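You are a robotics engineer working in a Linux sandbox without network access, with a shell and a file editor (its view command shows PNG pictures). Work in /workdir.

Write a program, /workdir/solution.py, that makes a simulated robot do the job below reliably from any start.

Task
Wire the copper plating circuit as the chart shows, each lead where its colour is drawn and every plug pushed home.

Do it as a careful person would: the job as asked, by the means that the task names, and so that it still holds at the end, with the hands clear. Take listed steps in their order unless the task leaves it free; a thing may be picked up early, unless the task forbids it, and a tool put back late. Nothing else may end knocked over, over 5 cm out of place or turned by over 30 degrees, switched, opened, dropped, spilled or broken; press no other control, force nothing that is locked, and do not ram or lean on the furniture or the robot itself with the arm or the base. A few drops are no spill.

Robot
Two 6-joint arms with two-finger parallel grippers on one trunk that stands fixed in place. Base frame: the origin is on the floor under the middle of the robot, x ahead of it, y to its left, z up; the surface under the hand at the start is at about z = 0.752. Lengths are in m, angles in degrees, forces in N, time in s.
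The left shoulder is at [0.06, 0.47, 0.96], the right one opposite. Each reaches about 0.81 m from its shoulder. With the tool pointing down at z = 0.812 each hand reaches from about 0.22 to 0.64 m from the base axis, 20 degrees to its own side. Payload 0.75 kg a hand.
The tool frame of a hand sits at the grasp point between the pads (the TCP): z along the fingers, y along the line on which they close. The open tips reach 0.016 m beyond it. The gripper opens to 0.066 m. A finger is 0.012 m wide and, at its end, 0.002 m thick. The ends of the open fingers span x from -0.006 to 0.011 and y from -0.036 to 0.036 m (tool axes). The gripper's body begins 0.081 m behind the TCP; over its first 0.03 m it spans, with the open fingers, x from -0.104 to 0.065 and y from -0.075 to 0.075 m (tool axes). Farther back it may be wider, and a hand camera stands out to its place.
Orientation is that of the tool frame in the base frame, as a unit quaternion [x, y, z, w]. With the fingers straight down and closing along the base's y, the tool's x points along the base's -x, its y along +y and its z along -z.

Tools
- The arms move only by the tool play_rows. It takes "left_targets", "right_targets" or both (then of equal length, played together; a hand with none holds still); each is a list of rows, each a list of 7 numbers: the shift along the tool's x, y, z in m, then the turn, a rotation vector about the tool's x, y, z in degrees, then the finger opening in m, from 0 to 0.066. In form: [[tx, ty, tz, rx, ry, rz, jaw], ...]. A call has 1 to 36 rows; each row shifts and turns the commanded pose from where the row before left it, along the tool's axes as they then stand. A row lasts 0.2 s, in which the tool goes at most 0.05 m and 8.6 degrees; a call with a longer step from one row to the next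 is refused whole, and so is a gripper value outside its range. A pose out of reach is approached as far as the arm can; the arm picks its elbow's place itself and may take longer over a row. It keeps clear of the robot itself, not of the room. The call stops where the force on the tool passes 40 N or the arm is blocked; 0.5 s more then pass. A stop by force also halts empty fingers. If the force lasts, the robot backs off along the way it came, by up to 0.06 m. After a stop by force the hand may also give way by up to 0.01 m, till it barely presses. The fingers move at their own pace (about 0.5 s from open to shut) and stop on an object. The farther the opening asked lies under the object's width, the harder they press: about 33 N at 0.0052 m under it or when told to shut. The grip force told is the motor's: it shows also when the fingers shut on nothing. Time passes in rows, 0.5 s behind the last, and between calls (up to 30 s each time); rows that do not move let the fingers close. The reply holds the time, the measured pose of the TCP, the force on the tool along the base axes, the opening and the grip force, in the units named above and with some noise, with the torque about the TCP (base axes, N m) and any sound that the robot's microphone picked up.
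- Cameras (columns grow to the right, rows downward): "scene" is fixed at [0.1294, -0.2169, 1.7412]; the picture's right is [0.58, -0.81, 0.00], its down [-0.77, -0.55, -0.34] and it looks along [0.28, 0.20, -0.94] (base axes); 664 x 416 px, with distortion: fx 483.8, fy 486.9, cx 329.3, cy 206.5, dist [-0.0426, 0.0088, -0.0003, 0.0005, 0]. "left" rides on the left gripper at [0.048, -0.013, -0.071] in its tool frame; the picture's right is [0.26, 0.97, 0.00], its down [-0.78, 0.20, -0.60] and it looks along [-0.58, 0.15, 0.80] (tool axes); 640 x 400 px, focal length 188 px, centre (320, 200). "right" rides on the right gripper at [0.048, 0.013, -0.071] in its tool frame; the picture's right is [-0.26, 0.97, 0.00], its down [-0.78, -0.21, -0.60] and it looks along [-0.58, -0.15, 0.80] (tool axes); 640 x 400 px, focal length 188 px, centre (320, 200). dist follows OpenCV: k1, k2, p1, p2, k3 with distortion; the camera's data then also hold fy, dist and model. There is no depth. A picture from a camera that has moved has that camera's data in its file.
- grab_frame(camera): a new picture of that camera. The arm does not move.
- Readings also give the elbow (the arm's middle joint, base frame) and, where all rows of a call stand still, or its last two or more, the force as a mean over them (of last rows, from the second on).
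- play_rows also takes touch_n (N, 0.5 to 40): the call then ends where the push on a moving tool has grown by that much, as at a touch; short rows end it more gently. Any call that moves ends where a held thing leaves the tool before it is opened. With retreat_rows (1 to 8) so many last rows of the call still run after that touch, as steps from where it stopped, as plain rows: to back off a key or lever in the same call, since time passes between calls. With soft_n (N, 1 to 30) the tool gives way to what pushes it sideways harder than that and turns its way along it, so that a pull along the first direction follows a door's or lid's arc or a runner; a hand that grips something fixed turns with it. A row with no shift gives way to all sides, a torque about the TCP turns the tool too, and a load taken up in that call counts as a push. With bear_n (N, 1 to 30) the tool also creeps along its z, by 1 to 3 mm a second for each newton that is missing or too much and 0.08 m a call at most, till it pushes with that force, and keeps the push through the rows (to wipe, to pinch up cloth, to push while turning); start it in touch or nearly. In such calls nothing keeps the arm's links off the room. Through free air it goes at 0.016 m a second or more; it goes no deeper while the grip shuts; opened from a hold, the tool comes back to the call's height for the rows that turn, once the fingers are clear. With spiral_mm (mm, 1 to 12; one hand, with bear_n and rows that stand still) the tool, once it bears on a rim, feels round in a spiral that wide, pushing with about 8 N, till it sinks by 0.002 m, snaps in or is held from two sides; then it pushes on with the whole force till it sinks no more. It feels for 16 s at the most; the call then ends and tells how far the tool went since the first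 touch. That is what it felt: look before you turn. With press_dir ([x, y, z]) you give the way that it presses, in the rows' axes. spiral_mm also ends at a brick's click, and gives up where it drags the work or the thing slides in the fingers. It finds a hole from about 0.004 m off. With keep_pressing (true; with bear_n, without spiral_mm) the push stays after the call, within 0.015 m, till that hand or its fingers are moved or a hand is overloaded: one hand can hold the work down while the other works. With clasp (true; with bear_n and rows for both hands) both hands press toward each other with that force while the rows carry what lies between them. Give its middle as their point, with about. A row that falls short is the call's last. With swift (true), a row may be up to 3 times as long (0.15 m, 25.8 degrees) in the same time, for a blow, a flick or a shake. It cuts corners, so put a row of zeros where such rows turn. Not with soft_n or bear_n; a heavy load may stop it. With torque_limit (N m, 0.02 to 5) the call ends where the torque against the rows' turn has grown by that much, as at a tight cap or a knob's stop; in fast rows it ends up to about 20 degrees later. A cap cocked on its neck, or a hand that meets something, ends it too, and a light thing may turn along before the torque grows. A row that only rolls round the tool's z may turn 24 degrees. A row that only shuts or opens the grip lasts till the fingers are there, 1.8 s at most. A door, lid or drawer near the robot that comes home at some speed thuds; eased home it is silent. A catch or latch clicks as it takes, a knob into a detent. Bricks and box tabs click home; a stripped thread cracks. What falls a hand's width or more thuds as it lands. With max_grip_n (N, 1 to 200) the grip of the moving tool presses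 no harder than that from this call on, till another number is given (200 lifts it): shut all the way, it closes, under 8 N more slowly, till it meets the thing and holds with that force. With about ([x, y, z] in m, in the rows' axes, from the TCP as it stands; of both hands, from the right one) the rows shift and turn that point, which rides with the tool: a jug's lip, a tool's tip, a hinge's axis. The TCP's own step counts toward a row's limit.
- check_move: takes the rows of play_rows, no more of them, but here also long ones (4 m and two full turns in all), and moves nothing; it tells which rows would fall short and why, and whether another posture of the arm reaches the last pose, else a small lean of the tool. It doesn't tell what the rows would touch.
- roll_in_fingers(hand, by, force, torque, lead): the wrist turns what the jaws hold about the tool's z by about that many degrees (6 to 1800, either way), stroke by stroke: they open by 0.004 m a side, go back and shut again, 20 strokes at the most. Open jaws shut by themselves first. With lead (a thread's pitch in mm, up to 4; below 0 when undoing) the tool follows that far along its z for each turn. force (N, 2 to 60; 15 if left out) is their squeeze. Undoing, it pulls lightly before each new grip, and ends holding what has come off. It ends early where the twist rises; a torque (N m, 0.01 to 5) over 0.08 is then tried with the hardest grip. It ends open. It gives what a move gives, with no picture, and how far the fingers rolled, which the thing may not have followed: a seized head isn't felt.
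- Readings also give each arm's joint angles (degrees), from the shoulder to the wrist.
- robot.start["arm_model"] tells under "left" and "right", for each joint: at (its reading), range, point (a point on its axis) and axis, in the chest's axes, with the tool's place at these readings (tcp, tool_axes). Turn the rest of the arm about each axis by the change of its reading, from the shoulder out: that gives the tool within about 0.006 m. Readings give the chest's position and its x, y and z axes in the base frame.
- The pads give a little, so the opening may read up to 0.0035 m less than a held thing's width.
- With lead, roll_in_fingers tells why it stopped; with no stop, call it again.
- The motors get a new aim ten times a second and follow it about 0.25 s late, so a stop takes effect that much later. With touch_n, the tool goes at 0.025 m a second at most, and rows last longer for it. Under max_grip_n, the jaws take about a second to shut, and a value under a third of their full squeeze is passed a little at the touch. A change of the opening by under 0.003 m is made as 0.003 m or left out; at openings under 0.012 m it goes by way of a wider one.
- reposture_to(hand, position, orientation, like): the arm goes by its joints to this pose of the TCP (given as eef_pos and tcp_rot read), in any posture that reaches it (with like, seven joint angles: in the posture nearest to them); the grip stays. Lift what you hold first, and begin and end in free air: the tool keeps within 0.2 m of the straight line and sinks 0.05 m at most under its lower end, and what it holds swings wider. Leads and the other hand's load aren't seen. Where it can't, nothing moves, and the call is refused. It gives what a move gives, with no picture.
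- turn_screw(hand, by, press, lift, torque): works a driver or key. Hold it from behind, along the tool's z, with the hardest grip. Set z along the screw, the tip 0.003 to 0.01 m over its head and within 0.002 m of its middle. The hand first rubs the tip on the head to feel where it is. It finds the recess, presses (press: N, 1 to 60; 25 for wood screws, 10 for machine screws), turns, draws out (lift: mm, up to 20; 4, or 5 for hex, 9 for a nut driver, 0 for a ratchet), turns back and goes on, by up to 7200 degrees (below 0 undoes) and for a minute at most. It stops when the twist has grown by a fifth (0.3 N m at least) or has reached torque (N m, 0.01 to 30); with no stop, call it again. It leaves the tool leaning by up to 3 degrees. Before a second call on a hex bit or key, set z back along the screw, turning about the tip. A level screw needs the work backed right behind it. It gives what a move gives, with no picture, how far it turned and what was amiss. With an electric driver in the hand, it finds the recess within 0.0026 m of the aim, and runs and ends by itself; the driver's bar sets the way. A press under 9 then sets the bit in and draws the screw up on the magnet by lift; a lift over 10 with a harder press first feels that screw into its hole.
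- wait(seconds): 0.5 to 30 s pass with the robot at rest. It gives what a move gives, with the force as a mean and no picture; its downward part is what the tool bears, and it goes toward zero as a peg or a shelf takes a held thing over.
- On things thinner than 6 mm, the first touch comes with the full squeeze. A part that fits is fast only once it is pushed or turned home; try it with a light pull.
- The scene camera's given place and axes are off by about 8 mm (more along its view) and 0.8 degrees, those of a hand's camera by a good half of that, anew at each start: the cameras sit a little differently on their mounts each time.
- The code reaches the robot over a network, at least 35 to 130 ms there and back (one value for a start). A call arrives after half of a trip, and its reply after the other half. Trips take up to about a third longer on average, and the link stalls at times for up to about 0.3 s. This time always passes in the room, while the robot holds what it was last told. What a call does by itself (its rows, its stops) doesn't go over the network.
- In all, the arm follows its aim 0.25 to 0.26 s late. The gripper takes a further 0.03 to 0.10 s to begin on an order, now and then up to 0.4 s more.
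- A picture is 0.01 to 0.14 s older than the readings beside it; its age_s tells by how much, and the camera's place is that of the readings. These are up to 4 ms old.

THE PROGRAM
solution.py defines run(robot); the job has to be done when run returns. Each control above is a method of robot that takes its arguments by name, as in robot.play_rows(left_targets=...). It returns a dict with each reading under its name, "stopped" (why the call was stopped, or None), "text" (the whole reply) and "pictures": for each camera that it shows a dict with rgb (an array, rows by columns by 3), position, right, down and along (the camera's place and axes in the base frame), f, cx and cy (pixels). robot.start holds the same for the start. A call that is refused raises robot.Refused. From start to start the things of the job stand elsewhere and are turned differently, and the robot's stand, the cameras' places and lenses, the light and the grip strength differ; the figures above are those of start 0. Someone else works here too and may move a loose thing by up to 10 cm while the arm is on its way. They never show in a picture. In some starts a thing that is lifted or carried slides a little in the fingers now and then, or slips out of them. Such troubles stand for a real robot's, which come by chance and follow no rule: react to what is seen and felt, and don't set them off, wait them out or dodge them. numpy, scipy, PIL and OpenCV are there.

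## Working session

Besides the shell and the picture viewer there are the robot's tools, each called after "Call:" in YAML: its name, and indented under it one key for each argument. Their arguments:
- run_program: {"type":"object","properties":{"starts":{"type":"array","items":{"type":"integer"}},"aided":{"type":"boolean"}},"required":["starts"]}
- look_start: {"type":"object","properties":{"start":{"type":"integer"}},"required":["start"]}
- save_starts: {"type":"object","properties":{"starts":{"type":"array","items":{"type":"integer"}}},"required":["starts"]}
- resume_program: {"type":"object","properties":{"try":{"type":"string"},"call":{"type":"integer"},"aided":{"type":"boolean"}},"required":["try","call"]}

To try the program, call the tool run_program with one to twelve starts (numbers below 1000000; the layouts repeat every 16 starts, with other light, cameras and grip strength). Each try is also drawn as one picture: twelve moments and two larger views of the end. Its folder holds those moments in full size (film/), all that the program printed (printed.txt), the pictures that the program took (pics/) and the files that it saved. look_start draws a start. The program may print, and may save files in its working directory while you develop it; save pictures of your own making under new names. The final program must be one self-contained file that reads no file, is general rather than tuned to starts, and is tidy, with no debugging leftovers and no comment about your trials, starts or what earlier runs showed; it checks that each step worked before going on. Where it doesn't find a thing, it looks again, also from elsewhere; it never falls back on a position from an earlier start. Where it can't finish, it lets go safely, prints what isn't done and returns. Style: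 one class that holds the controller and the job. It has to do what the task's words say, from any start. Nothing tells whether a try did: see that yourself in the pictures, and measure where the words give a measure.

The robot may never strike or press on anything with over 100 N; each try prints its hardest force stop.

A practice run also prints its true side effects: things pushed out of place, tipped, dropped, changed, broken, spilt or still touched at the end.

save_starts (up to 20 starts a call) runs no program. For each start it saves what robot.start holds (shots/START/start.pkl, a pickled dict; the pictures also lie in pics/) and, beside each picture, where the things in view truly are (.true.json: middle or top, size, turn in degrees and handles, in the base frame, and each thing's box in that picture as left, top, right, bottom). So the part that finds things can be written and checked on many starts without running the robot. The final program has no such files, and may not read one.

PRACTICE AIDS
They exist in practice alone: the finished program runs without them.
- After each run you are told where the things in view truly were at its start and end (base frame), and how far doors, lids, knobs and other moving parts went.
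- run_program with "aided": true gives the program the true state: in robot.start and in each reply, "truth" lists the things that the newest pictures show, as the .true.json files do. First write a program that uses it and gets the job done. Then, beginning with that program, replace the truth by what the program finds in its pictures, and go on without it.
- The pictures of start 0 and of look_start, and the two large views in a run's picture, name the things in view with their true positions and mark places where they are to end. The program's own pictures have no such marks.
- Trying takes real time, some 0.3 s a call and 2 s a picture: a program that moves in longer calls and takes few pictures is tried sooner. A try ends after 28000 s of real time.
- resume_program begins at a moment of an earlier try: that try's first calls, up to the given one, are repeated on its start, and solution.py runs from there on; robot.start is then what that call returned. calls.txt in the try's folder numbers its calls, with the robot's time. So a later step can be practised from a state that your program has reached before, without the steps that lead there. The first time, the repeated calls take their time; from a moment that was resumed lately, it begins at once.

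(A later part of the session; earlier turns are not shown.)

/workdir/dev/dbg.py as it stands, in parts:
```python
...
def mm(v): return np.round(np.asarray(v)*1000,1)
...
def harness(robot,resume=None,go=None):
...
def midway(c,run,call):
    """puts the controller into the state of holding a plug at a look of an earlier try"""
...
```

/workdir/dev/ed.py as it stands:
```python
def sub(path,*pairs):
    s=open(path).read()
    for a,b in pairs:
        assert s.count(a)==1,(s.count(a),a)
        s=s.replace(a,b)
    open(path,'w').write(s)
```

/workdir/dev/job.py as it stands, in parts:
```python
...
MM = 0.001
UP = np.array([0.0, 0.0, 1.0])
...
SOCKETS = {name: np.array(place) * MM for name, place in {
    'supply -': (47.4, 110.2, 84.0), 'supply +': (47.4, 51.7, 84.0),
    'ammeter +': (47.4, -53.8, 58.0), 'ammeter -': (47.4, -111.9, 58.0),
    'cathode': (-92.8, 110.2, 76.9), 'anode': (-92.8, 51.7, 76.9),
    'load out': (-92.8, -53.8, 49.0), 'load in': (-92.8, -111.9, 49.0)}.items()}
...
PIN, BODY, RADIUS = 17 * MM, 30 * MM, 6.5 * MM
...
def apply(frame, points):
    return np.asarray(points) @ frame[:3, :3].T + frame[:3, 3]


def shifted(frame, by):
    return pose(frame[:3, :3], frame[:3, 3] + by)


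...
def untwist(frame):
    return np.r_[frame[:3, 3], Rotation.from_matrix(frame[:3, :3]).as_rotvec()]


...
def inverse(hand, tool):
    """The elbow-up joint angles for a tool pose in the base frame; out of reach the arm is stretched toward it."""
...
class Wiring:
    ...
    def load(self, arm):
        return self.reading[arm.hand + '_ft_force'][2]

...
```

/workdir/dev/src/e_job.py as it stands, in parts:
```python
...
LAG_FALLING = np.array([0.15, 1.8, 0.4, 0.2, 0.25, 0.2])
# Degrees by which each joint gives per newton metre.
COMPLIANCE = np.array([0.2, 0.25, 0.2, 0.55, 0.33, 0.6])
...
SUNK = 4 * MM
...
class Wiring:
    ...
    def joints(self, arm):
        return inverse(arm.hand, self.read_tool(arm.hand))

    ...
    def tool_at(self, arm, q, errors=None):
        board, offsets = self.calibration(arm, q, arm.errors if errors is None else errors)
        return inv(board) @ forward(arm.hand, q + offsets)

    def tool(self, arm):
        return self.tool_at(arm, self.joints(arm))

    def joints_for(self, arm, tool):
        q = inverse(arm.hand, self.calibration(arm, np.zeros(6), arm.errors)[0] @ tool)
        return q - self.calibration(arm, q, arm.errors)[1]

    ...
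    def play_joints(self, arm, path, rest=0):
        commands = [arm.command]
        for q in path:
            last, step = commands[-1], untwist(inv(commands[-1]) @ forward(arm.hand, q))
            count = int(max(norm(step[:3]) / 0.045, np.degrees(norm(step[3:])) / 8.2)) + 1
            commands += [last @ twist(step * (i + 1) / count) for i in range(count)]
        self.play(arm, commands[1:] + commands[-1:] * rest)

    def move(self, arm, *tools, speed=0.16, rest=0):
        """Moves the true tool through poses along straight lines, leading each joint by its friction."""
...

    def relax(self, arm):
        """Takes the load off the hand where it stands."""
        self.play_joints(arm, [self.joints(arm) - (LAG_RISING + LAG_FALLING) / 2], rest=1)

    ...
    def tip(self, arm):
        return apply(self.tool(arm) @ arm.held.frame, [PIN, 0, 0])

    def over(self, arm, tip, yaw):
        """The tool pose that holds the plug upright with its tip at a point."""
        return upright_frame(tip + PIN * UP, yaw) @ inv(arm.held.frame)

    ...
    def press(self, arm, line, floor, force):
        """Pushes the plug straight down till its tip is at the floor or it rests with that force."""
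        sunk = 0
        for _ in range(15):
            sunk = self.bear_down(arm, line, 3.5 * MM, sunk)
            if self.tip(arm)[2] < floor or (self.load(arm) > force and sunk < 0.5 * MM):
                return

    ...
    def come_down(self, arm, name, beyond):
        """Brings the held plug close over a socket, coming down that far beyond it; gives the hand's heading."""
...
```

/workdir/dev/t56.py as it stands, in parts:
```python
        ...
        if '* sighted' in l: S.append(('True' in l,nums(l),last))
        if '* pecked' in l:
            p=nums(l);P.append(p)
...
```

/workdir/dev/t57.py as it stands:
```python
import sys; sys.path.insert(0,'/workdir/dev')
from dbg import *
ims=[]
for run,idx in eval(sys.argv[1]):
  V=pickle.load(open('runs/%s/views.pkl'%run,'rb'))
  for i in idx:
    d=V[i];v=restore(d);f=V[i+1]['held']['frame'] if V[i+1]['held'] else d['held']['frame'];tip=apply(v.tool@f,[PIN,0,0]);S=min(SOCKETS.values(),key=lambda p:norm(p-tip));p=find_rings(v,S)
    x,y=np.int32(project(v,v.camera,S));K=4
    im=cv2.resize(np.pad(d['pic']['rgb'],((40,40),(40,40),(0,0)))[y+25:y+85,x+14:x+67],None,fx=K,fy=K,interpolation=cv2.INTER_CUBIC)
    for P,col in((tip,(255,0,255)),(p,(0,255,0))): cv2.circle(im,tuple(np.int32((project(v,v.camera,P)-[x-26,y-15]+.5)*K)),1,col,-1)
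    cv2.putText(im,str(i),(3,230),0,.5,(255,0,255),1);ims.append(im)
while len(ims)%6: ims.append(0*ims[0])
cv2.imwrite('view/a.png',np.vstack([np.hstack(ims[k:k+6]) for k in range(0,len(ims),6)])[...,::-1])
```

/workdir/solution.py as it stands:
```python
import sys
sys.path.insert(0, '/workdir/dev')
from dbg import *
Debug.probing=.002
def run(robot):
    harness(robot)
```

```bash
cd /workdir; cat > dev/t58.py <<'EOF'
import sys,re; sys.path.insert(0,'/workdir/dev')
from dbg import *
np.set_printoptions(precision=2,suppress=True,linewidth=200)
run,a,b=sys.argv[1],int(sys.argv[2]),int(sys.argv[3])
H=[h for h in pickle.load(open('runs/%s/hist.pkl'%run,'rb')) if a<=h['n']<=b]
for p,h in zip(H,H[1:]):
    print(h['n'],'dc',h['qc']-p['qc'],'dq',h['q']-p['q'],'lag',h['q']-h['qc'],'z %.1f'%(h['tool'][2,3]*1e3),'Fz',h['r'][h['hand']+'_ft_force'][2])
print(h['q'])
EOF
python3 dev/t58.py 034_start183 166 234
```

```text
169 dc [-0.03  2.19  0.75  0.15 -3.11  2.44] dq [ 0.04  2.31  0.59 -0.14 -2.82  2.63] lag [-0.3  -0.13 -0.85 -0.39  0.68 -0.14] z 112.5 Fz 2.2
171 dc [-0.24  1.37  0.19  0.25 -1.67  0.91] dq [ 0.    1.31  0.14  0.32 -1.68  0.7 ] lag [-0.06 -0.19 -0.9  -0.33  0.67 -0.35] z 100.0 Fz 2.0
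173 dc [-0.02  1.74 -2.07 -1.34  0.76  0.83] dq [-0.04  1.63 -1.1  -1.13  0.42  0.75] lag [-0.08 -0.3   0.07 -0.12  0.32 -0.43] z 95.4 Fz 1.3
174 dc [ 0.03  0.36  0.79  0.32 -0.44  0.48] dq [-0.02  0.22  0.16 -0.06 -0.43  0.75] lag [-0.13 -0.44 -0.56 -0.5   0.33 -0.16] z 92.8 Fz 2.2
175 dc [ 0.02  0.31  0.19  0.41 -0.18 -0.15] dq [ 0.01  0.33  0.02  0.33  0.04 -0.03] lag [-0.15 -0.41 -0.73 -0.57  0.55 -0.04] z 90.2 Fz 4.4
176 dc [ 0.02  0.4   0.08 -0.03 -0.41  0.25] dq [ 0.02  0.04  0.   -0.08  0.03  0.07] lag [-0.15 -0.77 -0.81 -0.63  0.99 -0.21] z 90.2 Fz 10.3
178 dc [ 0.37 -0.28  0.27 -0.38  0.14  0.6 ] dq [ 0.12 -0.06  0.23 -0.27 -0.14  0.29] lag [-0.4  -0.55 -0.86 -0.52  0.7  -0.52] z 90.3 Fz 6.9
179 dc [ 0.78  1.08 -0.47 -0.61  1.5   0.88] dq [ 0.75  0.78 -0.07 -1.11  1.09  1.41] lag [-0.43 -0.85 -0.46 -1.02  0.3   0.01] z 89.9 Fz 7.7
180 dc [-0.2   0.16 -0.55  0.84  0.25 -1.33] dq [-0.05  0.14 -0.28  0.15  0.21 -0.81] lag [-0.28 -0.87 -0.18 -1.71  0.26  0.53] z 89.9 Fz 7.8
181 dc [-0.47 -0.35 -0.26  1.21 -0.36 -1.44] dq [-0.31  0.09 -0.55  0.73  0.24 -1.62] lag [-0.13 -0.42 -0.47 -2.19  0.86  0.35] z 89.9 Fz 10.8
182 dc [ 0.38  0.14 -0.19 -0.44  0.68  1.06] dq [-0.07 -0.12 -0.    0.4   0.04  0.45] lag [-0.59 -0.68 -0.28 -1.35  0.22 -0.26] z 90.0 Fz 5.4
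184 dc [-0.05 -4.37  0.08 -0.52  1.63 -1.85] dq [ 0.11 -1.84 -0.2   0.44  1.72 -1.56] lag [-0.43  1.85 -0.56 -0.39  0.31  0.03] z 105.0 Fz -3.3
185 dc [ 0.62  4.93 -1.4  -2.17  0.82  1.77] dq [ 0.69  2.75 -0.79 -1.96  1.13  1.24] lag [-0.36 -0.32  0.06 -0.18  0.61 -0.5 ] z 95.8 Fz 2.6
186 dc [-0.22  0.43  0.74  0.35 -0.7   0.69] dq [ 0.    0.49  0.01  0.03 -0.87  0.74] lag [-0.14 -0.27 -0.67 -0.5   0.43 -0.44] z 90.7 Fz 1.6
187 dc [-0.04  0.3   0.23  0.4  -0.17  0.03] dq [-0.    0.16  0.01  0.06  0.04  0.46] lag [-0.1  -0.41 -0.9  -0.84  0.64 -0.02] z 89.7 Fz 6.7
188 dc [-0.04  0.32  0.18  0.27 -0.26 -0.05] dq [-0.02  0.03 -0.05  0.03  0.07  0.11] lag [-0.08 -0.7  -1.13 -1.08  0.97  0.15] z 89.7 Fz 9.7
190 dc [-0.61 -1.82  1.31  0.87 -2.22 -0.42] dq [-0.37 -1.21  1.25  0.18 -1.81 -0.38] lag [ 0.15 -0.09 -1.19 -1.77  1.38  0.19] z 89.9 Fz 12.7
191 dc [ 0.2   0.05 -0.35  0.03  0.66  0.37] dq [-0.03 -0.04  0.01  0.07 -0.05 -0.07] lag [-0.08 -0.18 -0.82 -1.74  0.67 -0.26] z 89.9 Fz 9.7
192 dc [-0.15 -0.16 -0.47  0.63  0.32 -0.7 ] dq [-0.12 -0.02 -0.15  0.32  0.05  0.12] lag [-0.05 -0.04 -0.51 -2.05  0.4   0.56] z 90.0 Fz 9.3
193 dc [-0.36 -0.45 -0.27  0.89 -0.22 -1.53] dq [-0.29 -0.19 -0.17  0.91  0.03 -1.46] lag [ 0.01  0.22 -0.41 -2.02  0.65  0.63] z 90.0 Fz 6.7
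194 dc [ 0.47  0.77 -0.35 -0.56  0.72  0.83] dq [-0.04 -0.01 -0.07  0.14  0.07  0.17] lag [-0.5  -0.55 -0.14 -1.32  0.   -0.02] z 90.1 Fz 4.9
196 dc [-0.01 -4.24  0.11 -0.5   1.42 -1.6 ] dq [ 0.12 -1.89 -0.11  0.43  1.55 -1.57] lag [-0.37  1.8  -0.36 -0.39  0.14  0.01] z 104.9 Fz -3.4
197 dc [ 0.67  5.09 -1.32 -2.57  0.85  2.17] dq [ 0.55  3.1  -1.13 -2.29  1.41  1.87] lag [-0.48 -0.18 -0.16 -0.11  0.69 -0.29] z 95.5 Fz 2.3
198 dc [ 0.12  0.1   0.75  0.35 -0.74  0.48] dq [ 0.12  0.02  0.07  0.05 -0.91  0.3 ] lag [-0.48 -0.26 -0.85 -0.41  0.51 -0.47] z 93.0 Fz 1.2
199 dc [ 0.    0.3   0.34  0.37 -0.09  0.04] dq [ 0.09  0.2   0.51  0.16 -0.21  0.56] lag [-0.39 -0.37 -0.67 -0.62  0.39  0.06] z 89.9 Fz 2.0
200 dc [-0.04  0.52 -0.08  0.   -0.19  0.2 ] dq [-0.    0.02  0.02 -0.01 -0.03  0.03] lag [-0.36 -0.87 -0.57 -0.63  0.55 -0.12] z 89.7 Fz 9.0
202 dc [ 0.18  0.41 -0.25 -0.63  0.83  0.49] dq [ 0.4   0.42 -0.02 -0.66  0.55  0.47] lag [-0.14 -0.85 -0.35 -0.65  0.27 -0.14] z 89.6 Fz 6.6
203 dc [ 0.31  1.34 -0.81 -0.6   1.6   0.56] dq [ 0.58  1.08 -0.48 -0.95  1.45  0.75] lag [ 0.13 -1.11 -0.02 -1.01  0.12  0.06] z 89.2 Fz 10.1
204 dc [-0.48 -0.12 -0.6   0.48  0.21 -1.06] dq [-0.2   0.15 -0.5   0.41  0.27 -1.07] lag [ 0.41 -0.84  0.09 -1.08  0.19  0.05] z 89.2 Fz 8.9
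205 dc [-0.6  -0.54 -0.09  0.69 -0.53 -0.92] dq [-0.34  0.05 -0.46  0.48  0.09 -1.11] lag [ 0.67 -0.25 -0.29 -1.28  0.81 -0.14] z 89.3 Fz 12.3
206 dc [ 0.21  0.12 -0.06 -0.63  0.58  1.06] dq [-0.12 -0.04 -0.03  0.09 -0.01  0.52] lag [ 0.34 -0.42 -0.27 -0.56  0.23 -0.68] z 89.4 Fz 6.6
208 dc [-0.   -4.14  0.28  0.12  1.52 -2.21] dq [-0.4  -1.89 -0.01 -0.    1.35 -1.31] lag [-0.05  1.84 -0.55 -0.68  0.05  0.23] z 104.4 Fz -3.8
209 dc [ 0.44  2.96  1.01 -1.07 -1.92  2.16] dq [ 0.07  0.71  0.91 -0.88 -1.64  1.73] lag [-0.42 -0.41 -0.65 -0.49  0.34 -0.21] z 95.6 Fz 2.1
210 dc [ 0.28  0.56  0.18  0.52 -0.41  0.39] dq [ 0.24  0.79  0.12  0.35 -0.14  0.47] lag [-0.46 -0.18 -0.71 -0.66  0.61 -0.13] z 89.6 Fz 1.7
211 dc [ 0.02  0.26  0.12  0.33 -0.44  0.06] dq [ 0.14  0.06  0.1  -0.16 -0.09  0.1 ] lag [-0.34 -0.38 -0.73 -1.15  0.97 -0.08] z 89.1 Fz 8.7
212 dc [-0.05  0.28  0.04  0.37 -0.43  0.08] dq [-0.01 -0.03  0.08 -0.07 -0.05 -0.04] lag [-0.3  -0.69 -0.68 -1.59  1.35 -0.21] z 89.1 Fz 12.9
214 dc [-0.01 -4.44  0.21 -0.85  2.63 -1.77] dq [ 0.02 -2.02  0.31  0.24  1.23 -1.37] lag [-0.27  1.73 -0.58 -0.49 -0.06  0.19] z 103.4 Fz -3.5
215 dc [-1.36  0.89  0.93  2.09 -4.77  0.32] dq [-1.1  -1.21  0.98  2.09 -4.31 -0.07] lag [-0.   -0.36 -0.53 -0.5   0.4  -0.2 ] z 94.8 Fz 1.0
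216 dc [ 0.24  0.49 -0.09  0.07 -0.51  0.4 ] dq [-0.05  0.58  0.05 -0.01 -0.2   0.4 ] lag [-0.29 -0.27 -0.39 -0.58  0.71 -0.2 ] z 90.7 Fz 2.1
217 dc [ 0.1   0.3   0.07  0.28 -0.44  0.08] dq [-0.    0.04  0.08 -0.01 -0.08  0.09] lag [-0.39 -0.53 -0.38 -0.88  1.07 -0.19] z 90.1 Fz 7.2
218 dc [ 0.1   0.34  0.    0.23 -0.44  0.12] dq [-0.04  0.01 -0.1   0.12  0.07 -0.17] lag [-0.54 -0.85 -0.48 -0.99  1.58 -0.48] z 90.2 Fz 12.0
220 dc [-0.02 -4.56  0.08 -0.17  2.99 -2.07] dq [ 0.3  -2.09  0.2   0.18  1.54 -1.4 ] lag [-0.22  1.62 -0.36 -0.63  0.13  0.19] z 105.7 Fz -3.1
221 dc [-0.85  2.49  0.39  0.38 -2.96  1.03] dq [-0.56  0.28  0.36  0.46 -2.74  0.95] lag [ 0.07 -0.59 -0.39 -0.56  0.35  0.1 ] z 96.3 Fz 1.9
222 dc [ 0.15  0.54 -0.02  0.06 -0.47  0.2 ] dq [-0.09  0.88 -0.11  0.08 -0.23  0.02] lag [-0.17 -0.25 -0.48 -0.54  0.6  -0.08] z 90.4 Fz 1.5
223 dc [ 0.09  0.29  0.16  0.22 -0.42  0.14] dq [ 0.02 -0.03  0.12 -0.05 -0.14  0.13] lag [-0.25 -0.57 -0.53 -0.8   0.88 -0.09] z 90.1 Fz 7.0
225 dc [ 0.03 -0.22  0.45 -0.26 -0.77  0.73] dq [ 0.15  0.01  0.22 -0.46 -0.15  0.22] lag [-0.13 -0.34 -0.76 -1.    1.5  -0.6 ] z 90.0 Fz 16.3
226 dc [ 0.42  0.44 -0.47 -0.79  0.91  1.11] dq [ 0.13  0.01  0.08 -0.29 -0.02  1.11] lag [-0.42 -0.76 -0.2  -0.5   0.56 -0.6 ] z 90.2 Fz 8.6
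227 dc [-0.06  0.26 -0.61  0.18  0.51 -0.96] dq [ 0.02  0.19 -0.26  0.06  0.29 -0.39] lag [-0.34 -0.83  0.15 -0.62  0.35 -0.03] z 90.2 Fz 8.2
228 dc [-0.39 -0.18 -0.33  0.66 -0.22 -1.38] dq [-0.12  0.08 -0.26  0.21  0.11 -0.95] lag [-0.07 -0.58  0.22 -1.07  0.68  0.4 ] z 90.2 Fz 7.5
229 dc [ 0.31  0.62 -0.39 -0.38  0.76  0.59] dq [ 0.07  0.4  -0.49 -0.05  0.58 -0.32] lag [-0.3  -0.8   0.11 -0.74  0.5  -0.52] z 90.3 Fz 7.4
231 dc [-0.01 -4.49  0.17  0.09  1.91 -2.11] dq [-0.02 -1.95 -0.11  0.46  1.63 -1.85] lag [-0.31  1.75 -0.17 -0.38  0.22 -0.25] z 105.4 Fz -3.4
232 dc [ 0.68  3.86 -0.19 -1.24 -0.86  2.84] dq [ 0.5   1.73 -0.14 -0.9  -0.38  2.31] lag [-0.49 -0.38 -0.12 -0.03  0.7  -0.79] z 95.8 Fz 1.3
233 dc [ 0.18  0.52  0.1   0.28 -0.75  0.74] dq [ 0.33  0.65  0.   -0.05 -0.81  1.04] lag [-0.34 -0.25 -0.22 -0.37  0.64 -0.49] z 90.0 Fz 1.9
234 dc [-0.07  0.31  0.12  0.35 -0.3   0.05] dq [-0.03  0.04  0.02 -0.02 -0.13  0.18] lag [-0.3  -0.52 -0.32 -0.74  0.8  -0.36] z 89.4 Fz 7.0
[ 68.37  36.36 101.68 -50.47  82.31 143.4 ]
```

```bash
cd /workdir; cat > /tmp/e.py <<'EOF'
import sys; sys.path.insert(0,'/workdir/dev')
from ed import sub
p='/workdir/dev/src/e_job.py'
sub(p,
("""    def relax(self, arm):""",'''    def creep_down(self, arm, tool):
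        """Lowers the tool exactly onto a pose: each joint comes from one side, so that its friction stays the same."""
        high, middle, low, last = (self.joints_for(arm, shifted(tool, height * MM * UP)) for height in (10, 7, 3.5, 0))
        run_up = np.sign(last - high) * RUN_UP
        self.move(arm, self.tool_at(arm, high - run_up), self.tool_at(arm, middle - 0.4 * run_up), speed=0.03)
        for q in (low, last):
            self.play_joints(arm, [inverse(arm.hand, arm.command) + q - self.joints(arm)])

    def relax(self, arm):'''),
("# Degrees by which each joint gives","# How far each joint has to go to take up its friction for sure.\nRUN_UP = np.array([0.6, 0.3, 0.9, 0.9, 0.8, 0.6])\n# Degrees by which each joint gives"))
EOF
python3 /tmp/e.py; sh dev/build.sh
cat > dev/head_t59.py <<'EOF'
import sys
sys.path.insert(0, '/workdir/dev')
from dbg import *
RUN,STATE,CALL,NAMES='034_start183',153,172,('load in','load out')
def go(c):
    arm=midway(c,RUN,CALL);rs=np.random.default_rng(1);c.verbose=False
    for name in NAMES:
        yaw=c.come_down(arm,name,0);S=SOCKETS[name]
        for k in range(20):
            aim=S+[0,0,0]+np.r_[rs.normal(size=2)*.001+[.006,0],0]
            if k%2:
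                c.creep_down(arm,c.over(arm,aim-MM*UP,yaw))
            else:
                for heights in ((9, 6), (2,)):
                    c.move(arm, *(c.over(arm, aim + height * MM * UP, yaw) for height in heights), speed=0.03)
            a=c.tip(arm)-aim
            c.press(arm, c.over(arm, aim, yaw), aim[2] - SUNK, 6.5)
            print('RES',name,k%2,mm(a),mm(c.tip(arm)-aim),c.robot.n)
            c.move(arm, shifted(c.tool(arm), 14 * MM * UP), speed=0.05, rest=1)
        c.move(arm, shifted(c.tool(arm), 60 * MM * UP), speed=0.05, rest=1)
def run(robot):
    harness(robot,(RUN,STATE),go)
EOF
cp dev/head_t59.py solution.py; sed -n 170,174p runs/034_start183/calls.txt | cut -c1-150
```

```text
170 241.7 s grab_frame
171 243.7 s play_rows
172 243.8 s grab_frame
173 245.9 s play_rows
174 246.8 s play_rows
```

Call:
resume_program:
  try: "034_start183"
  call: 172

```text
start 183: the program ran to its end; ended at 466 s after 210 calls; force stops 0; side effects: pl yellow plug b is still touched; picture: runs/035_start183/film.png
truly, at the start (base frame, m): red test lead middle [0.526, 0.115, 0.743]; red banana plug middle [0.386, 0.155, 0.747], turned -97.0 degrees; red banana plug middle [0.381, 0.111, 0.747], turned -97.0 degrees; yellow test lead middle [0.465, -0.329, 0.743]; yellow banana plug middle [0.325, -0.309, 0.747], turned -88.0 degrees; yellow banana plug middle [0.317, -0.354, 0.747], turned -86.0 degrees; blue test lead middle [0.381, 0.175, 0.742]; blue banana plug middle [0.288, 0.145, 0.747], turned -120.0 degrees; blue banana plug middle [0.267, 0.107, 0.747], turned -120.0 degrees; black test lead middle [0.494, -0.375, 0.743]; black banana plug middle [0.357, -0.423, 0.747], turned -62.0 degrees; black banana plug middle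 [0.377, -0.462, 0.747], turned -62.0 degrees; centrifuge rotor middle [0.335, -0.575, 0.761], turned -90.0 degrees; wiring chart middle [0.714, -0.166, 0.873], turned -92.0 degrees; centrifuge lid middle [0.555, -0.575, 0.777], turned -90.0 degrees
truly, at the end (base frame, m): red test lead middle [0.547, -0.096, 0.826]; red banana plug middle [0.465, -0.048, 0.836], turned -154.0 degrees; red banana plug middle [0.465, -0.152, 0.81], turned -159.0 degrees; yellow test lead middle [0.422, -0.213, 0.831]; yellow banana plug middle [0.465, -0.21, 0.81], turned -90.0 degrees; yellow banana plug middle [0.335, -0.152, 0.893], turned -1.0 degrees; blue test lead middle [0.381, 0.175, 0.742]; blue banana plug middle [0.288, 0.145, 0.747], turned -120.0 degrees; blue banana plug middle [0.267, 0.107, 0.747], turned -119.0 degrees; black test lead middle [0.487, -0.357, 0.743]; black banana plug middle [0.355, -0.405, 0.747], turned -54.0 degrees; black banana plug middle [0.378, -0.462, 0.747], turned -61.0 degrees; wiring chart middle [0.714, -0.166, 0.873], turned -92.0 degrees; red bottle cap middle [0.515, 0.488, 0.76], turned -90.0 degrees; centrifuge rotor middle [0.335, -0.575, 0.761], turned -90.0 degrees
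 home 3, calls 382, clock 466, real 849 []
```

```bash
cd /workdir; for m in 0 1; do grep "^RES .* $m \[" runs/035_start183/log.txt; done
```

```text
RES load in 0 [2.3 0.3 1.4] [ 1.1 -1.7 -0.4] 182
RES load in 0 [1.5 0.2 1.7] [ 1.9  0.4 -0.3] 193
RES load in 0 [ 0.4 -0.4 -0.5] [ 0.6 -0.4 -0.6] 203
RES load in 0 [ 0.4 -0.5  1.4] [ 0.4 -1.6 -0.2] 213
RES load in 0 [0.6 0.6 1.5] [ 0.6 -0.2 -0.5] 223
RES load in 0 [0.4 0.1 1.2] [-0.1 -0.8 -0.5] 233
RES load in 0 [1.1 0.1 1.5] [-0.1 -1.1 -0.4] 243
RES load in 0 [1.3 0.9 2.3] [ 0.2  0.2 -0.3] 253
RES load in 0 [0.9 0.4 1.9] [ 0.4 -0.6 -0.3] 263
RES load in 0 [0.6 0.2 1.2] [-0.1 -1.1 -0.3] 273
RES load out 0 [ 1.2 -1.4  0.4] [ 1.4 -1.2  0.3] 289
RES load out 0 [0.  0.3 1.2] [0.1 0.3 0.5] 299
RES load out 0 [-0.2 -0.6  0.3] [-0.  -0.5  0.3] 308
RES load out 0 [-0.   1.1  0.7] [0.1 1.  0.5] 318
RES load out 0 [ 0.9 -0.9  0.5] [ 1.1 -0.8  0.5] 328
RES load out 0 [ 1.  -1.8  0.1] [ 1.3 -1.2  0.1] 338
RES load out 0 [ 0.4 -1.9  0.3] [ 0.6 -1.8  0.3] 347
RES load out 0 [ 0.1 -1.7  0.5] [ 0.  -1.6  0.3] 356
RES load out 0 [ 0.8 -0.4  1.3] [ 0.5 -0.6  0.2] 366
RES load out 0 [ 0.7 -0.3  0.7] [ 0.7 -0.4  0.7] 375
RES load in 1 [1.3 2.1 0.3] [ 0.9  1.4 -0.4] 188
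RES load in 1 [ 1.1  0.7 -0.4] [ 1.6  1.3 -0.4] 198
RES load in 1 [ 1.2  0.  -0.5] [ 1.3  0.4 -0.5] 208
RES load in 1 [ 1.1  0.6 -0.4] [ 1.4  1.  -0.4] 218
RES load in 1 [ 0.7  0.7 -0.4] [ 0.8  1.1 -0.4] 228
RES load in 1 [ 0.3  0.4 -0.4] [ 0.9  0.9 -0.6] 238
RES load in 1 [ 1.3  0.3 -0.3] [ 1.6  0.4 -0.5] 248
RES load in 1 [ 0.9  0.5 -0.6] [ 1.   0.7 -0.5] 258
RES load in 1 [ 1.3 -0.2 -0.5] [ 1.6  0.2 -0.5] 268
RES load in 1 [ 0.7  0.2 -0.4] [ 0.9  0.3 -0.3] 278
RES load out 1 [1.1 2.4 0.4] [1.6 2.9 0.4] 294
RES load out 1 [1.3 0.6 0.4] [1.8 1.1 0.4] 304
RES load out 1 [1.2 0.9 0.3] [1.3 1.3 0.3] 314
RES load out 1 [0.6 2.4 0.5] [0.9 2.7 0.4] 323
RES load out 1 [1.  1.2 0.4] [1.8 1.8 0.3] 334
RES load out 1 [ 0.6 -0.3  0.4] [1.3 0.8 0.4] 343
RES load out 1 [1.6 1.3 0.3] [1.8 1.9 0.3] 352
RES load out 1 [1.2 0.6 0.3] [1.6 1.3 0.2] 361
RES load out 1 [1.3 0.6 0.7] [1.6 1.2 0.7] 371
RES load out 1 [1.2 0.7 0.8] [1.3 0.9 0.8] 380
```

```bash
cd /workdir; python3 dev/t58.py 035_start183 193 218 | cut -c1-170; python3 - <<'EOF'
import pickle,numpy as np,sys
sys.path.insert(0,'/workdir/dev')
from dbg import *
np.set_printoptions(precision=2,suppress=True,linewidth=200)
H=[h for h in pickle.load(open('runs/035_start183/hist.pkl','rb'))]
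D=[]
for h in H[20:]:
    j=np.array(h['r'][h['hand']+'_joint angles']);D.append(np.r_[j,h['q']])
D=np.array(D);print(D[:6])
EOF
```

```text
194 dc [-0.02 -5.27  0.07  2.21  0.58 -4.26] dq [ 0.09 -3.02  0.01  1.86  0.08 -3.82] lag [-0.45  1.46 -0.42 -0.44  0.05 -0.24] z 106.8 Fz -4.8
195 dc [ 0.02  3.58  0.01 -1.02  0.08  2.24] dq [ 0.39  1.75  0.69 -0.64  0.57  2.11] lag [-0.08 -0.37  0.26 -0.05  0.54 -0.37] z 96.0 Fz 2.4
196 dc [-0.    0.47 -0.24 -0.64 -0.63  1.22] dq [-0.17  0.27 -0.15 -0.72 -0.86  0.96] lag [-0.25 -0.57  0.35 -0.13  0.31 -0.64] z 93.7 Fz 2.9
197 dc [ 0.17  0.88 -0.12 -0.44  0.18  1.1 ] dq [-0.01  0.8  -0.19 -0.65  0.06  1.19] lag [-0.42 -0.65  0.28 -0.34  0.19 -0.55] z 90.3 Fz 4.7
198 dc [ 0.09  0.34  0.19  0.32 -0.14 -0.12] dq [-0.04  0.06 -0.02 -0.28 -0.02  0.4 ] lag [-0.54 -0.93  0.08 -0.95  0.32 -0.03] z 90.3 Fz 8.9
199 dc [-0.01 -5.43  0.18  1.78  0.41 -3.63] dq [ 0.04 -3.23 -0.06  2.4   0.05 -3.73] lag [-0.5   1.26 -0.16 -0.33 -0.04 -0.13] z 107.4 Fz -4.8
200 dc [-0.05  3.86  0.3  -1.53  0.07  1.61] dq [-0.02  2.16  0.1  -1.34  0.15  1.35] lag [-0.46 -0.44 -0.36 -0.14  0.03 -0.39] z 95.9 Fz 1.7
201 dc [ 0.    0.77  0.07 -0.6  -0.22  1.15] dq [ 0.03  1.14 -0.1  -0.53  0.11  1.06] lag [-0.43 -0.07 -0.53 -0.07  0.36 -0.48] z 90.2 Fz 2.4
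202 dc [-0.01  0.3   0.22  0.12 -0.33  0.35] dq [ 0.02  0.06  0.1  -0.29  0.08  0.62] lag [-0.39 -0.31 -0.65 -0.48  0.77 -0.2 ] z 90.1 Fz 5.9
203 dc [-0.03  0.29  0.16  0.23 -0.37  0.08] dq [-0.02  0.   -0.01 -0.01 -0.01 -0.01] lag [-0.39 -0.59 -0.82 -0.72  1.13 -0.28] z 90.1 Fz 8.9
204 dc [-0.   -5.09  0.05  1.97  1.09 -3.86] dq [-0.05 -3.25  0.18  2.42 -0.33 -3.89] lag [-0.43  1.25 -0.69 -0.28 -0.29 -0.31] z 105.5 Fz -4.4
205 dc [-0.25  3.63 -0.84 -1.28 -0.12  2.14] dq [-0.09  2.05  0.16 -1.57  0.59  2.4 ] lag [-0.27 -0.33  0.31 -0.57  0.42 -0.04] z 95.9 Fz 2.0
206 dc [ 0.18  0.43 -0.29 -0.13 -0.51  0.83] dq [ 0.03  0.43 -0.42 -0.01 -0.46  0.7 ] lag [-0.42 -0.32  0.18 -0.45  0.47 -0.17] z 93.5 Fz 1.9
207 dc [ 0.15  0.67  0.1  -0.64 -0.09  0.97] dq [-0.03  0.65 -0.05 -0.57 -0.08  0.86] lag [-0.6  -0.34  0.03 -0.39  0.48 -0.27] z 90.2 Fz 2.7
208 dc [ 0.09  0.32  0.23  0.18 -0.21 -0.01] dq [ 0.01  0.04 -0.09  0.05  0.01 -0.06] lag [-0.69 -0.62 -0.29 -0.52  0.7  -0.33] z 90.2 Fz 6.7
209 dc [-0.14 -5.11  0.09  2.11  0.7  -3.91] dq [ 0.01 -2.97 -0.01  2.28 -0.05 -3.6 ] lag [-0.54  1.52 -0.39 -0.35 -0.06 -0.01] z 105.4 Fz -3.8
210 dc [ 0.25  3.71  0.49 -1.9   0.13  2.41] dq [ 0.36  1.88  0.08 -1.48  0.42  1.9 ] lag [-0.43 -0.31 -0.79  0.07  0.23 -0.52] z 96.5 Fz 1.5
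211 dc [-0.36  0.77  0.4  -0.6  -0.35  1.29] dq [-0.07  0.62  0.49 -0.92 -0.08  1.55] lag [-0.14 -0.46 -0.7  -0.25  0.5  -0.26] z 92.1 Fz 1.7
212 dc [-0.02  0.31  0.11  0.35 -0.33 -0.06] dq [-0.12  0.18  0.09 -0.16 -0.16  0.09] lag [-0.24 -0.59 -0.72 -0.75  0.68 -0.11] z 90.5 Fz 7.3
213 dc [ 0.04  0.51 -0.03 -0.01 -0.19  0.47] dq [-0.01 -0.01  0.02 -0.01 -0.    0.01] lag [-0.28 -1.11 -0.67 -0.76  0.86 -0.56] z 90.5 Fz 12.3
214 dc [-0.   -5.62  0.06  1.96  0.83 -4.18] dq [ 0.02 -3.14  0.14  2.37 -0.14 -3.92] lag [-0.26  1.37 -0.59 -0.36 -0.11 -0.3 ] z 105.8 Fz -4.8
215 dc [-0.09  3.99 -1.12 -1.26  0.06  2.22] dq [-0.05  2.02 -0.24 -0.97  0.44  2.07] lag [-0.22 -0.59  0.28 -0.07  0.27 -0.45] z 96.6 Fz 2.3
216 dc [ 0.13  0.7  -0.27 -0.63 -0.36  1.24] dq [ 0.05  0.98 -0.38 -0.56  0.08  1.41] lag [-0.29 -0.31  0.17 -0.    0.7  -0.28] z 92.8 Fz 1.9
217 dc [ 0.07  0.4   0.09 -0.58 -0.48  0.67] dq [-0.08  0.37 -0.1  -0.57 -0.51  0.63] lag [-0.44 -0.34 -0.02  0.01  0.68 -0.32] z 90.3 Fz 4.8
218 dc [ 0.07  0.32  0.25  0.21 -0.19 -0.05] dq [-0.07 -0.02  0.05 -0.3  -0.14  0.02] lag [-0.59 -0.68 -0.22 -0.5   0.72 -0.24] z 90.3 Fz 7.5
[ 68.79  21.92 131.94 -89.5   53.25 147.77]
[[ 68.8   21.2    0.   132.2  -88.9   53.3  146.8   68.85  21.09 132.2  -88.77  53.24 146.7 ]
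 [ 68.8   21.9    0.   132.   -89.4   53.3  147.8   68.84  21.89 132.01 -89.42  53.3  147.89]
 [ 68.8   22.     0.   132.   -89.7   53.3  148.2   68.81  21.95 131.99 -89.71  53.28 148.28]
 [ 68.8   18.7    0.   131.9  -87.3   53.3  144.5   68.85  18.72 131.94 -87.31  53.33 144.55]
 [ 68.8   20.9    0.   132.   -88.5   53.5  145.7   68.83  20.88 132.03 -88.65  53.48 145.9 ]
 [ 68.8   22.     0.   132.   -89.2   53.5  146.9   68.86  22.02 131.93 -89.19  53.59 146.96]]
```

```bash
cd /workdir; grep -n -B8 -A8 spiral runs/005_start5/solution.py | head -70; cut -c1-330 runs/005_start5/printed.txt | tail -25; ls runs | head -40 | tr '\n' ' '; grep -l "spiral" runs/*/calls.txt runs/*/printed.txt runs/*/log.txt 2>/dev/null
```

```text
34-    refit(v)
35-    pitch = np.degrees(np.arctan2(axis[0], axis[2]))
36-    Rm = pointing(-5, pitch)
37-    S = SOCKETS['supply +']
38-    I = pose(Rm, S - Rm @ (place + PIN * axis))
39-    c.move(L, shifted(G, [0, 0, .18]), shifted(I, [0, 0, .07]), shifted(I, [0, 0, .03]), rest=1); refit(c.look(L))
40-    c.move(L, shifted(I, [0, 0, .012]), speed=.05, rest=1); refit(c.look(L))
41-    c.move(L, shifted(I, [0, 0, .004]), speed=.03, rest=1); c.settle(L, shifted(I, [0, 0, .004])); refit(c.look(L))
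42:    c.play(L, [L.command] * 5, bear_n=20, spiral_mm=5, press_dir=[float(x) for x in axis]); refit(c.look(L))
43-    print(c.reading['text'])
44-    robot.grab_frame(camera='scene')
45-    c.set_jaw(L, .036, 4); c.look(L)
46-    T = c.tool(L)
47-    c.move(L, shifted(T, -T[:3, 2] * .04 + [0, 0, .01]), rest=1); c.look(L)
48-    c.move(L, pose(pointing(0, 10), [-.03, .12, .22]), rest=1); c.look(L)
49-    c.move(L, pose(pointing(0, 0), [-.1, .36, .28]))
50-    robot.grab_frame(camera='scene')
left_joint angles: [58.3, 39.6, 0.0, 89.8, -85.2, 44.7, 119.6]
left_elbow: [0.184, 0.2678, 1.153]
right_eef_pos: [0.3177, -0.3562, 1.0234]
right_tcp_rot: [-0.008, 0.999, -0.015, 0.045]
right_ft_force: [0.9, 1.1, -0.3]
right_mean force: [1.14, 0.75, -0.09]
right_wrist_torque: [0.01, 0.04, -0.02]
right_gripper_width: 0.066
right_finger_force: 0.2
right_joint angles: [26.5, -16.6, 0.0, 114.7, -3.8, 78.2, 26.2]
right_elbow: [0.034, -0.4831, 1.264]
left joints allow a turn about the tool's z of: [290.0, -50.0]
the left tool went since the first touch: [0.0098, 0.0024, -0.0027]
chest position: [-0.0001, -0.0, 0.96]
chest axes: [[1.0, 0.0, 0.0001], [0.0, 1.0, 0.0], [-0.0001, 0.0, 1.0]]
#33 left 4 t 51.8 at [ 53.2  46.  121.4] lag [ 1.2  3.7 -0.   6.5 -1.4 -7. ] F [-1.2, 1.4, -0.2] w 0.0361 0.0   
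#34 look 12 left True ('q 0.40 n 235 s 0.1', array([ 0. , -0.3,  0.3]), array([-0.1,  0. ,  0. ]))
#35 left 3 t 53.2 at [ 24.5  55.5 109.1] lag [ 1.5  6.9  0.5  6.4 -2.2 -7.8] F [3.7, -5.0, -2.9] w 0.0361 0.1   
     miss [  5.9   5.2 -41.7] [ 0.3  0.4 -0.4] q [ -61.   38.   97.   88.   46. -126.]
#36 look 13 left True ('q 0.40 n 309 s 0.3', array([ 0.5, -0.4,  0.4]), array([-0.1,  0.1, -0. ]))
#37 left 16 t 57.3 at [-25.3 125.  181. ] lag [ 0.9  4.   4.4  0.3 -7.3  0.3] F [4.3, -6.2, -0.6] w 0.0361 0.1   
     miss [  4.7   5.  -39. ] [-0.2  0.4 -0.7] q [-48.  23.  85.   6.  67. -50.]
#38 look 14 left True ('q 0.56 n 453 s 0.1', array([0. , 0.2, 0.1]), array([ 0. , -0.1, -0. ]))
#39 left 9 t 60.0 at [-95.  365.3 241.8] lag [ 1.7  3.5  5.7 -0.4 -9.1  2.1] F [4.8, -1.8, -0.4] w 0.0361 0.1   
     miss [  5.    5.3 -38.2] [-1.  -0.7 -0.5] q [-21. -12. 118.  -2.  74. -20.]
002_start0 003_start0 004_start5 005_start5 006_start5 007_start5 008_start5 009_start5 010_start12 010_start5 011_start100 011_start101 011_start102 011_start103 011_start104 011_start105 011_start106 011_start107 011_start108 011_start109 012_start101 012_start112 013_start101 014_start101 015_start101 015_start112 015_start114 015_start115 016_start114 016_start115 016_start130 016_start131 017_start114 017_start115 017_start130 017_start131 018_start146 018_start153 018_start154 018_start157 runs/005_start5/printed.txt
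```

```bash
cd /workdir; cat > dev/head_t59.py <<'EOF'
import sys
sys.path.insert(0, '/workdir/dev')
from dbg import *
RUN,STATE,CALL,NAMES='034_start183',153,172,('load in','load out')
def v1(self,arm,tool,R=np.array([1.1,.3,1.1,1.1,1.1,.8]),H=(10, 7, 3.5, 0)):
    high, middle, low, last = (self.joints_for(arm, shifted(tool, height * MM * UP)) for height in H)
    run_up = np.sign(last - high) * R
    self.move(arm, self.tool_at(arm, high - run_up), speed=0.05)
    self.move(arm, self.tool_at(arm, middle - 0.45 * run_up), speed=0.01)
    for q in (low, last):
        c=inverse(arm.hand, arm.command);d=q - self.joints(arm)
        self.play_joints(arm, [c+d/2,c+d])
def v2(self,arm,tool):
    self.move(arm, shifted(tool,12*MM*UP), shifted(tool,8*MM*UP), speed=0.03)
    point=apply(arm.held.frame,[PIN,0,0]);goal=apply(tool,point)
    for h in (5,3,0):
        q=self.joints(arm);T=self.tool_at(arm,q)
        J=np.array([np.r_[apply(self.tool_at(arm,q+s),point)-apply(T,point),.05*untwist(self.tool_at(arm,q+s)@inv(T))[3:]] for s in np.eye(6)*.01]).T*100
        e=np.r_[goal+h*MM*UP-apply(T,point),np.zeros(3)]
        W=np.array([30,.3,3,.3,.3,.3])*MM
        d=np.linalg.lstsq(np.r_[J,np.diag(W)],np.r_[e,np.zeros(6)],rcond=None)[0]
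        self.move(arm,self.tool_at(arm,q+d),speed=.01)
def go(c):
    arm=midway(c,RUN,CALL);rs=np.random.default_rng(1);c.verbose=False
    for name in NAMES:
        yaw=c.come_down(arm,name,0);S=SOCKETS[name]
        for k in range(16):
            aim=S+[0,0,0]+np.r_[rs.normal(size=2)*.001+[.006,0],0]
            (v1,v2)[k%2](c,arm,c.over(arm,aim-.5*MM*UP,yaw))
            a=c.tip(arm)-aim
            c.press(arm, c.over(arm, aim, yaw), aim[2] - SUNK, 6.5)
            print('RES',name,k%2,mm(a),mm(c.tip(arm)-aim),c.robot.n)
            c.move(arm, shifted(c.tool(arm), 14 * MM * UP), speed=0.05, rest=1)
        c.move(arm, shifted(c.tool(arm), 60 * MM * UP), speed=0.05, rest=1)
def run(robot):
    harness(robot,(RUN,STATE),go)
EOF
cp dev/head_t59.py solution.py
```

```text
(no output)
```

Call:
resume_program:
  try: "034_start183"
  call: 172

```text
start 183: the program ran to its end; ended at 478 s after 214 calls; force stops 0; side effects: pl yellow plug b is still touched; picture: runs/036_start183/film.png
truly, at the start (base frame, m): red test lead middle [0.526, 0.115, 0.743]; red banana plug middle [0.386, 0.155, 0.747], turned -97.0 degrees; red banana plug middle [0.381, 0.111, 0.747], turned -97.0 degrees; yellow test lead middle [0.465, -0.329, 0.743]; yellow banana plug middle [0.325, -0.309, 0.747], turned -88.0 degrees; yellow banana plug middle [0.317, -0.354, 0.747], turned -86.0 degrees; blue test lead middle [0.381, 0.175, 0.742]; blue banana plug middle [0.288, 0.145, 0.747], turned -120.0 degrees; blue banana plug middle [0.267, 0.107, 0.747], turned -120.0 degrees; black test lead middle [0.494, -0.375, 0.743]; black banana plug middle [0.357, -0.423, 0.747], turned -62.0 degrees; black banana plug middle [0.377, -0.462, 0.747],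 turned -62.0 degrees; centrifuge rotor middle [0.335, -0.575, 0.761], turned -90.0 degrees; wiring chart middle [0.714, -0.166, 0.873], turned -92.0 degrees; centrifuge lid middle [0.555, -0.575, 0.777], turned -90.0 degrees
truly, at the end (base frame, m): red test lead middle [0.547, -0.096, 0.826]; red banana plug middle [0.465, -0.048, 0.836], turned -154.0 degrees; red banana plug middle [0.465, -0.152, 0.81], turned -159.0 degrees; yellow test lead middle [0.42, -0.211, 0.831]; yellow banana plug middle [0.465, -0.21, 0.81], turned -90.0 degrees; yellow banana plug middle [0.332, -0.151, 0.894], turned 1.0 degrees; blue test lead middle [0.381, 0.175, 0.742]; blue banana plug middle [0.288, 0.145, 0.747], turned -120.0 degrees; blue banana plug middle [0.267, 0.107, 0.747], turned -119.0 degrees; black test lead middle [0.487, -0.357, 0.743]; black banana plug middle [0.355, -0.405, 0.747], turned -54.0 degrees; black banana plug middle [0.378, -0.462, 0.747], turned -61.0 degrees; wiring chart middle [0.714, -0.166, 0.873], turned -92.0 degrees; centrifuge rotor middle [0.335, -0.575, 0.761], turned -90.0 degrees
 home 3, calls 386, clock 478, real 738 []
```

```bash
cd /workdir; for m in 0 1; do grep "^RES .* $m \[" runs/036_start183/log.txt; done
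```

```text
RES load in 0 [ 0.   0.8 -0.2] [ 0.4  1.  -0.3] 183
RES load in 0 [ 0.5  1.  -0. ] [ 1.   1.1 -0.2] 195
RES load in 0 [-0.   0.4 -0.1] [ 0.6  0.7 -0.2] 207
RES load in 0 [-0.1  0.5 -0.1] [ 0.1  0.7 -0.1] 219
RES load in 0 [ 0.1  0.7 -0.2] [ 1.5  2.  -0.3] 231
RES load in 0 [0.2 0.6 0.1] [ 1.4  1.3 -0.1] 243
RES load in 0 [ 0.5 -0.2  0.5] [ 1.4  0.5 -0.3] 256
RES load in 0 [ 0.9  1.  -0. ] [ 1.1  0.9 -0.1] 268
RES load out 0 [ 0.5  0.4 -0.2] [ 0.7  0.5 -0.2] 288
RES load out 0 [ 0.7  1.9 -0.2] [ 0.9  1.7 -0.2] 301
RES load out 0 [ 1.  -0.  -0.2] [ 1.1  0.  -0.1] 313
RES load out 0 [0.3 0.9 0.5] [ 0.8  1.1 -0. ] 326
RES load out 0 [ 0.4  0.4 -0.1] [1.2 1.9 0.1] 339
RES load out 0 [ 0.3  0.6 -0.2] [ 0.8  0.8 -0.1] 352
RES load out 0 [ 0.4  1.5 -0. ] [ 1.1  1.9 -0.1] 365
RES load out 0 [0.4 0.7 0.3] [ 0.7  0.5 -0.1] 378
RES load in 1 [ 0.7 -0.7 -0.2] [ 1.1 -0.7 -0.2] 189
RES load in 1 [ 0.3 -1.1 -0.2] [ 0.5 -1.  -0.2] 201
RES load in 1 [ 0.  -0.6 -0.3] [ 0.7 -0.2 -0.4] 213
RES load in 1 [-0.2 -0.  -0.2] [ 0.5  0.4 -0.3] 225
RES load in 1 [-0.4 -0.4 -0.1] [-0.  -0.2 -0.1] 237
RES load in 1 [ 0.7  0.  -0.3] [ 0.8  0.2 -0.4] 249
RES load in 1 [ 0.1  0.4 -0.1] [ 0.3  0.4 -0.1] 262
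RES load in 1 [ 0.2 -0.4 -0.1] [ 0.8  1.  -0. ] 275
RES load out 1 [ 0.3 -0.1 -0. ] [ 0.7  0.2 -0.1] 294
RES load out 1 [-0.   0.8 -0.2] [ 0.6  1.2 -0.2] 307
RES load out 1 [ 0.5  0.6 -0.3] [ 0.7  0.6 -0.4] 319
RES load out 1 [ 1.2  0.4 -0.1] [ 1.3  0.5 -0. ] 332
RES load out 1 [-0.1  0.7  0.1] [ 0.2  0.8 -0. ] 345
RES load out 1 [ 0.7  0.9 -0.3] [ 0.8  0.8 -0.3] 358
RES load out 1 [0.4 1.3 0.1] [0.9 1.7 0. ] 371
RES load out 1 [0.1 0.4 0.1] [0.3 0.6 0.1] 384
```

```bash
cd /workdir; sed -i "s/if '\* pecked' in l:/if '* pecked' in l or '* slid ' in l:/" dev/t56.py; python3 dev/t56.py 'runs/034_*' 1 | cut -c1-420
```

```text
179 red [9, 10] S [-0.1  0.4] [-0.6  0.5] | P [1.3 1.9]
179 red [21] S [-2.1  0.2] | P
179 yellow [30, 31] S [1.3 0. ] [ 1.3 -0.1] | P [ 4.6 -1.1]
179 yellow [40, 41] S [-1.3 -0.2] [-0.7 -0.4] | P [ 0.  -1.8]
179 blue [50, 51, 52, 53] S [ 0.7 -0. ] [1.  0.1] [1.7 0.1] [1.4 0.2] | P [ 0.9 -3.5] [2.4 1.6] [2.6 0.7]
179 blue [64, 65, 66, 67, 68, 69, 70, 71] S [ 0.9 -0.3] [ 2.7 -0.3] [ 3.3 -0.3] [ 3.  -0.6] [ 3.1 -0.1] [ 3.5 -0.3] [ 3.3 -0.4] [ 3.2 -0.3] | P [-0.4 -2.2] [ 4.  -0.1] [ 3.  -0.6] [ 4.8 -0.4] [ 3.5 -0.3] [2.6 0.6] [ 6.6 -1.2]
179 black [82, 83] S [-0.2 -0.9] [-0.1 -0.8] | P [-1.6 -2. ]
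179 black [94, 95] S [0.2 1.8] [0.9 1.6] | P [-1.2  0.6]
180 red [9] S [ 1.9 -0.2] | P
180 red [20] S [0.2 0.5] | P
180 yellow [39, 40, 41, 42, 43, 44, 45, 46, 47] S [1.5 1.1] [1.8 1.3] [6.9 1. ] [0.7 1. ] [0.9 0.8] [0.9 0.9] [2.3 0.8] [1.1 0.6] [0.3 0.9] | P [2.2 3.4] [1.3 0.5] [4.4 2.3] [2.  0.2] [1.2 1.1] [2.7 1. ] [-2.2  2.9] [2.6 1.3]
180 blue [56, 57, 58, 59, 60, 61] S [1.5 0.1] [ 2.7 -0.1] [ 2.9 -0.3] [ 2.5 -0.2] [ 2.8 -0.3] [ 6.7 -0.5] | P [ 4.6 -0.1] [1.6 0.5] [ 3.9 -1.5] [ 1.6 -0.5] [ 1.6 -0.3]
180 blue [70, 71, 72, 73, 74] S [ 1.9 -0.5] [ 5.7 -1. ] [ 2.7 -0.8] [ 3.2 -0.9] [ 3.1 -0.8] | P [ 0.7 -1.7] [ 7.7 -0.4] [ 4.9 -0.6] [ 3.5 -1.9]
180 black [83, 84] S [0.5 0.1] [ 1.2 -0.8] | P [-0.  -1.6]
180 black [95, 96, 97, 98] S [1.7 0.2] [1.7 0.4] [3.8 0.2] [2.2 0.2] | P [ 1.6 -1.7] [2.6 0.1] [ 5.1 -0.7]
182 red [9, 10] S [-0.1  0. ] [ 0.4 -0. ] | P [ 2.  -0.1]
182 red [17, 18] S [0.3 0. ] [0.6 0.2] | P [-1.7  0.9]
182 red [29, 30] S [-2. -0.] [0.  0.2] | P [-0.  -0.6]
182 yellow [39, 40] S [0.2 0.1] [-0.5  0.3] | P [ 0.2 -3. ]
182 yellow [49, 50, 51, 52] S [1.4 0.6] [2.1 0.8] [2.5 0.3] [2.4 0.6] | P [ 3.4 -1.3] [0.  5.5] [ 4.  -1.5]
182 blue [61, 62] S [ 1.1 -0.1] [ 2.6 -0.3] | P [-0.6 -0.3]
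182 blue [71, 72] S [0.1 0.1] [-0.8  0.6] | P [-0.6 -2.6]
182 black [83, 84, 85, 86, 87, 88, 89, 90] S [ 0.4 -0.5] [ 6.4 -0.5] [ 0.4 -0.3] [ 0.4 -0.2] [10.3 -0.2] [ 0.8 -0.2] [6.7 3. ] [0.8 0.1] | P [-0.8 -0.9] [ 5.6 -0.6] [3.1 0.2] [-2.1 -0.4] [ 1.3 -1.7] [-0.5  2.7] [6.4 0.7]
182 black [101, 102] S [-1.2  1.1] [0.5 0.9] | P [-2.  -2.3]
183 red [9, 10] S [0.4 0.1] [ 0.2 -0.3] | P [ 0.2 -1.9]
183 red [17, 18] S [ 0.5 -0.4] [ 0.8 -0.5] | P [ 2.  -3.3]
183 red [27] S [ 1.  -0.7] | P
183 yellow [36, 37] S [-0.6 -0.9] [ 0.2 -0.7] | P [-1.6 -3.1]
183 yellow [46, 47, 48, 49, 50, 51, 52, 53, 54, 55, 56] S [0.7 0.5] [0.2 0.5] [0.1 0.4] [1.7 0.4] [ 0.4 -0. ] [1.2 0.2] [0.8 0.1] [ 1.4 -0.2] [ 1.2 -0. ] [0.5 0. ] [0.8 0.2] | P [2.4 1.9] [0.9 0.1] [-0.1  1.6] [ 1.6 -0.9] [1.  0.1] [2.  0.3] [ 4.5 -1. ] [ 5.8 -2.2] [ 4.8 -1.4] [2.7 0.1]
183 blue [65, 66, 67, 68, 69] S [0.2 0.2] [-1.1 -0.2] [0. 0.] [2.5 0.9] [ 3.8 -0.3] | P [0.4 2.7] [-1.2 -1.5] [-0.8  1.8] [ 0.3 -0.9]
183 blue [109] S [-0.6 -0.3] | P
183 blue [118, 119, 120] S [-2.1  0.2] [-0.3  0.2] [-0.6  0.3] | P [-2.8  4.9] [ 1.  -2.9]
183 black [129] S [ 0.5 -0.1] | P
0 [0.27 0.06] [1.07 0.55]
    red 10 [-0.   -0.01] [1.16 0.36]
    yellow 7 [0.44 0.18] [1.  0.6]
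    blue 9 [ 0.43 -0.08] [1.13 0.24]
    black 7 [0.29 0.24] [0.82 0.85]
1 [1.84 0.11] [2.05 0.65]
    red 6 [0.24 0.01] [0.44 0.34]
    yellow 25 [1.22 0.39] [1.42 0.48]
    blue 27 [ 2.4 -0.2] [1.78 0.43]
    black 14 [2.57 0.24] [3. 1.]
```

```bash
cd /workdir; python3 dev/t57.py "[('034_start179',[64,65,66,67,68,69]),('034_start180',[56,57,58,59,60,61]),('034_start180',[70,71,72,73,74,41]),('034_start182',[83,84,85,87,89,90])]"
```

```text
(no output)
```

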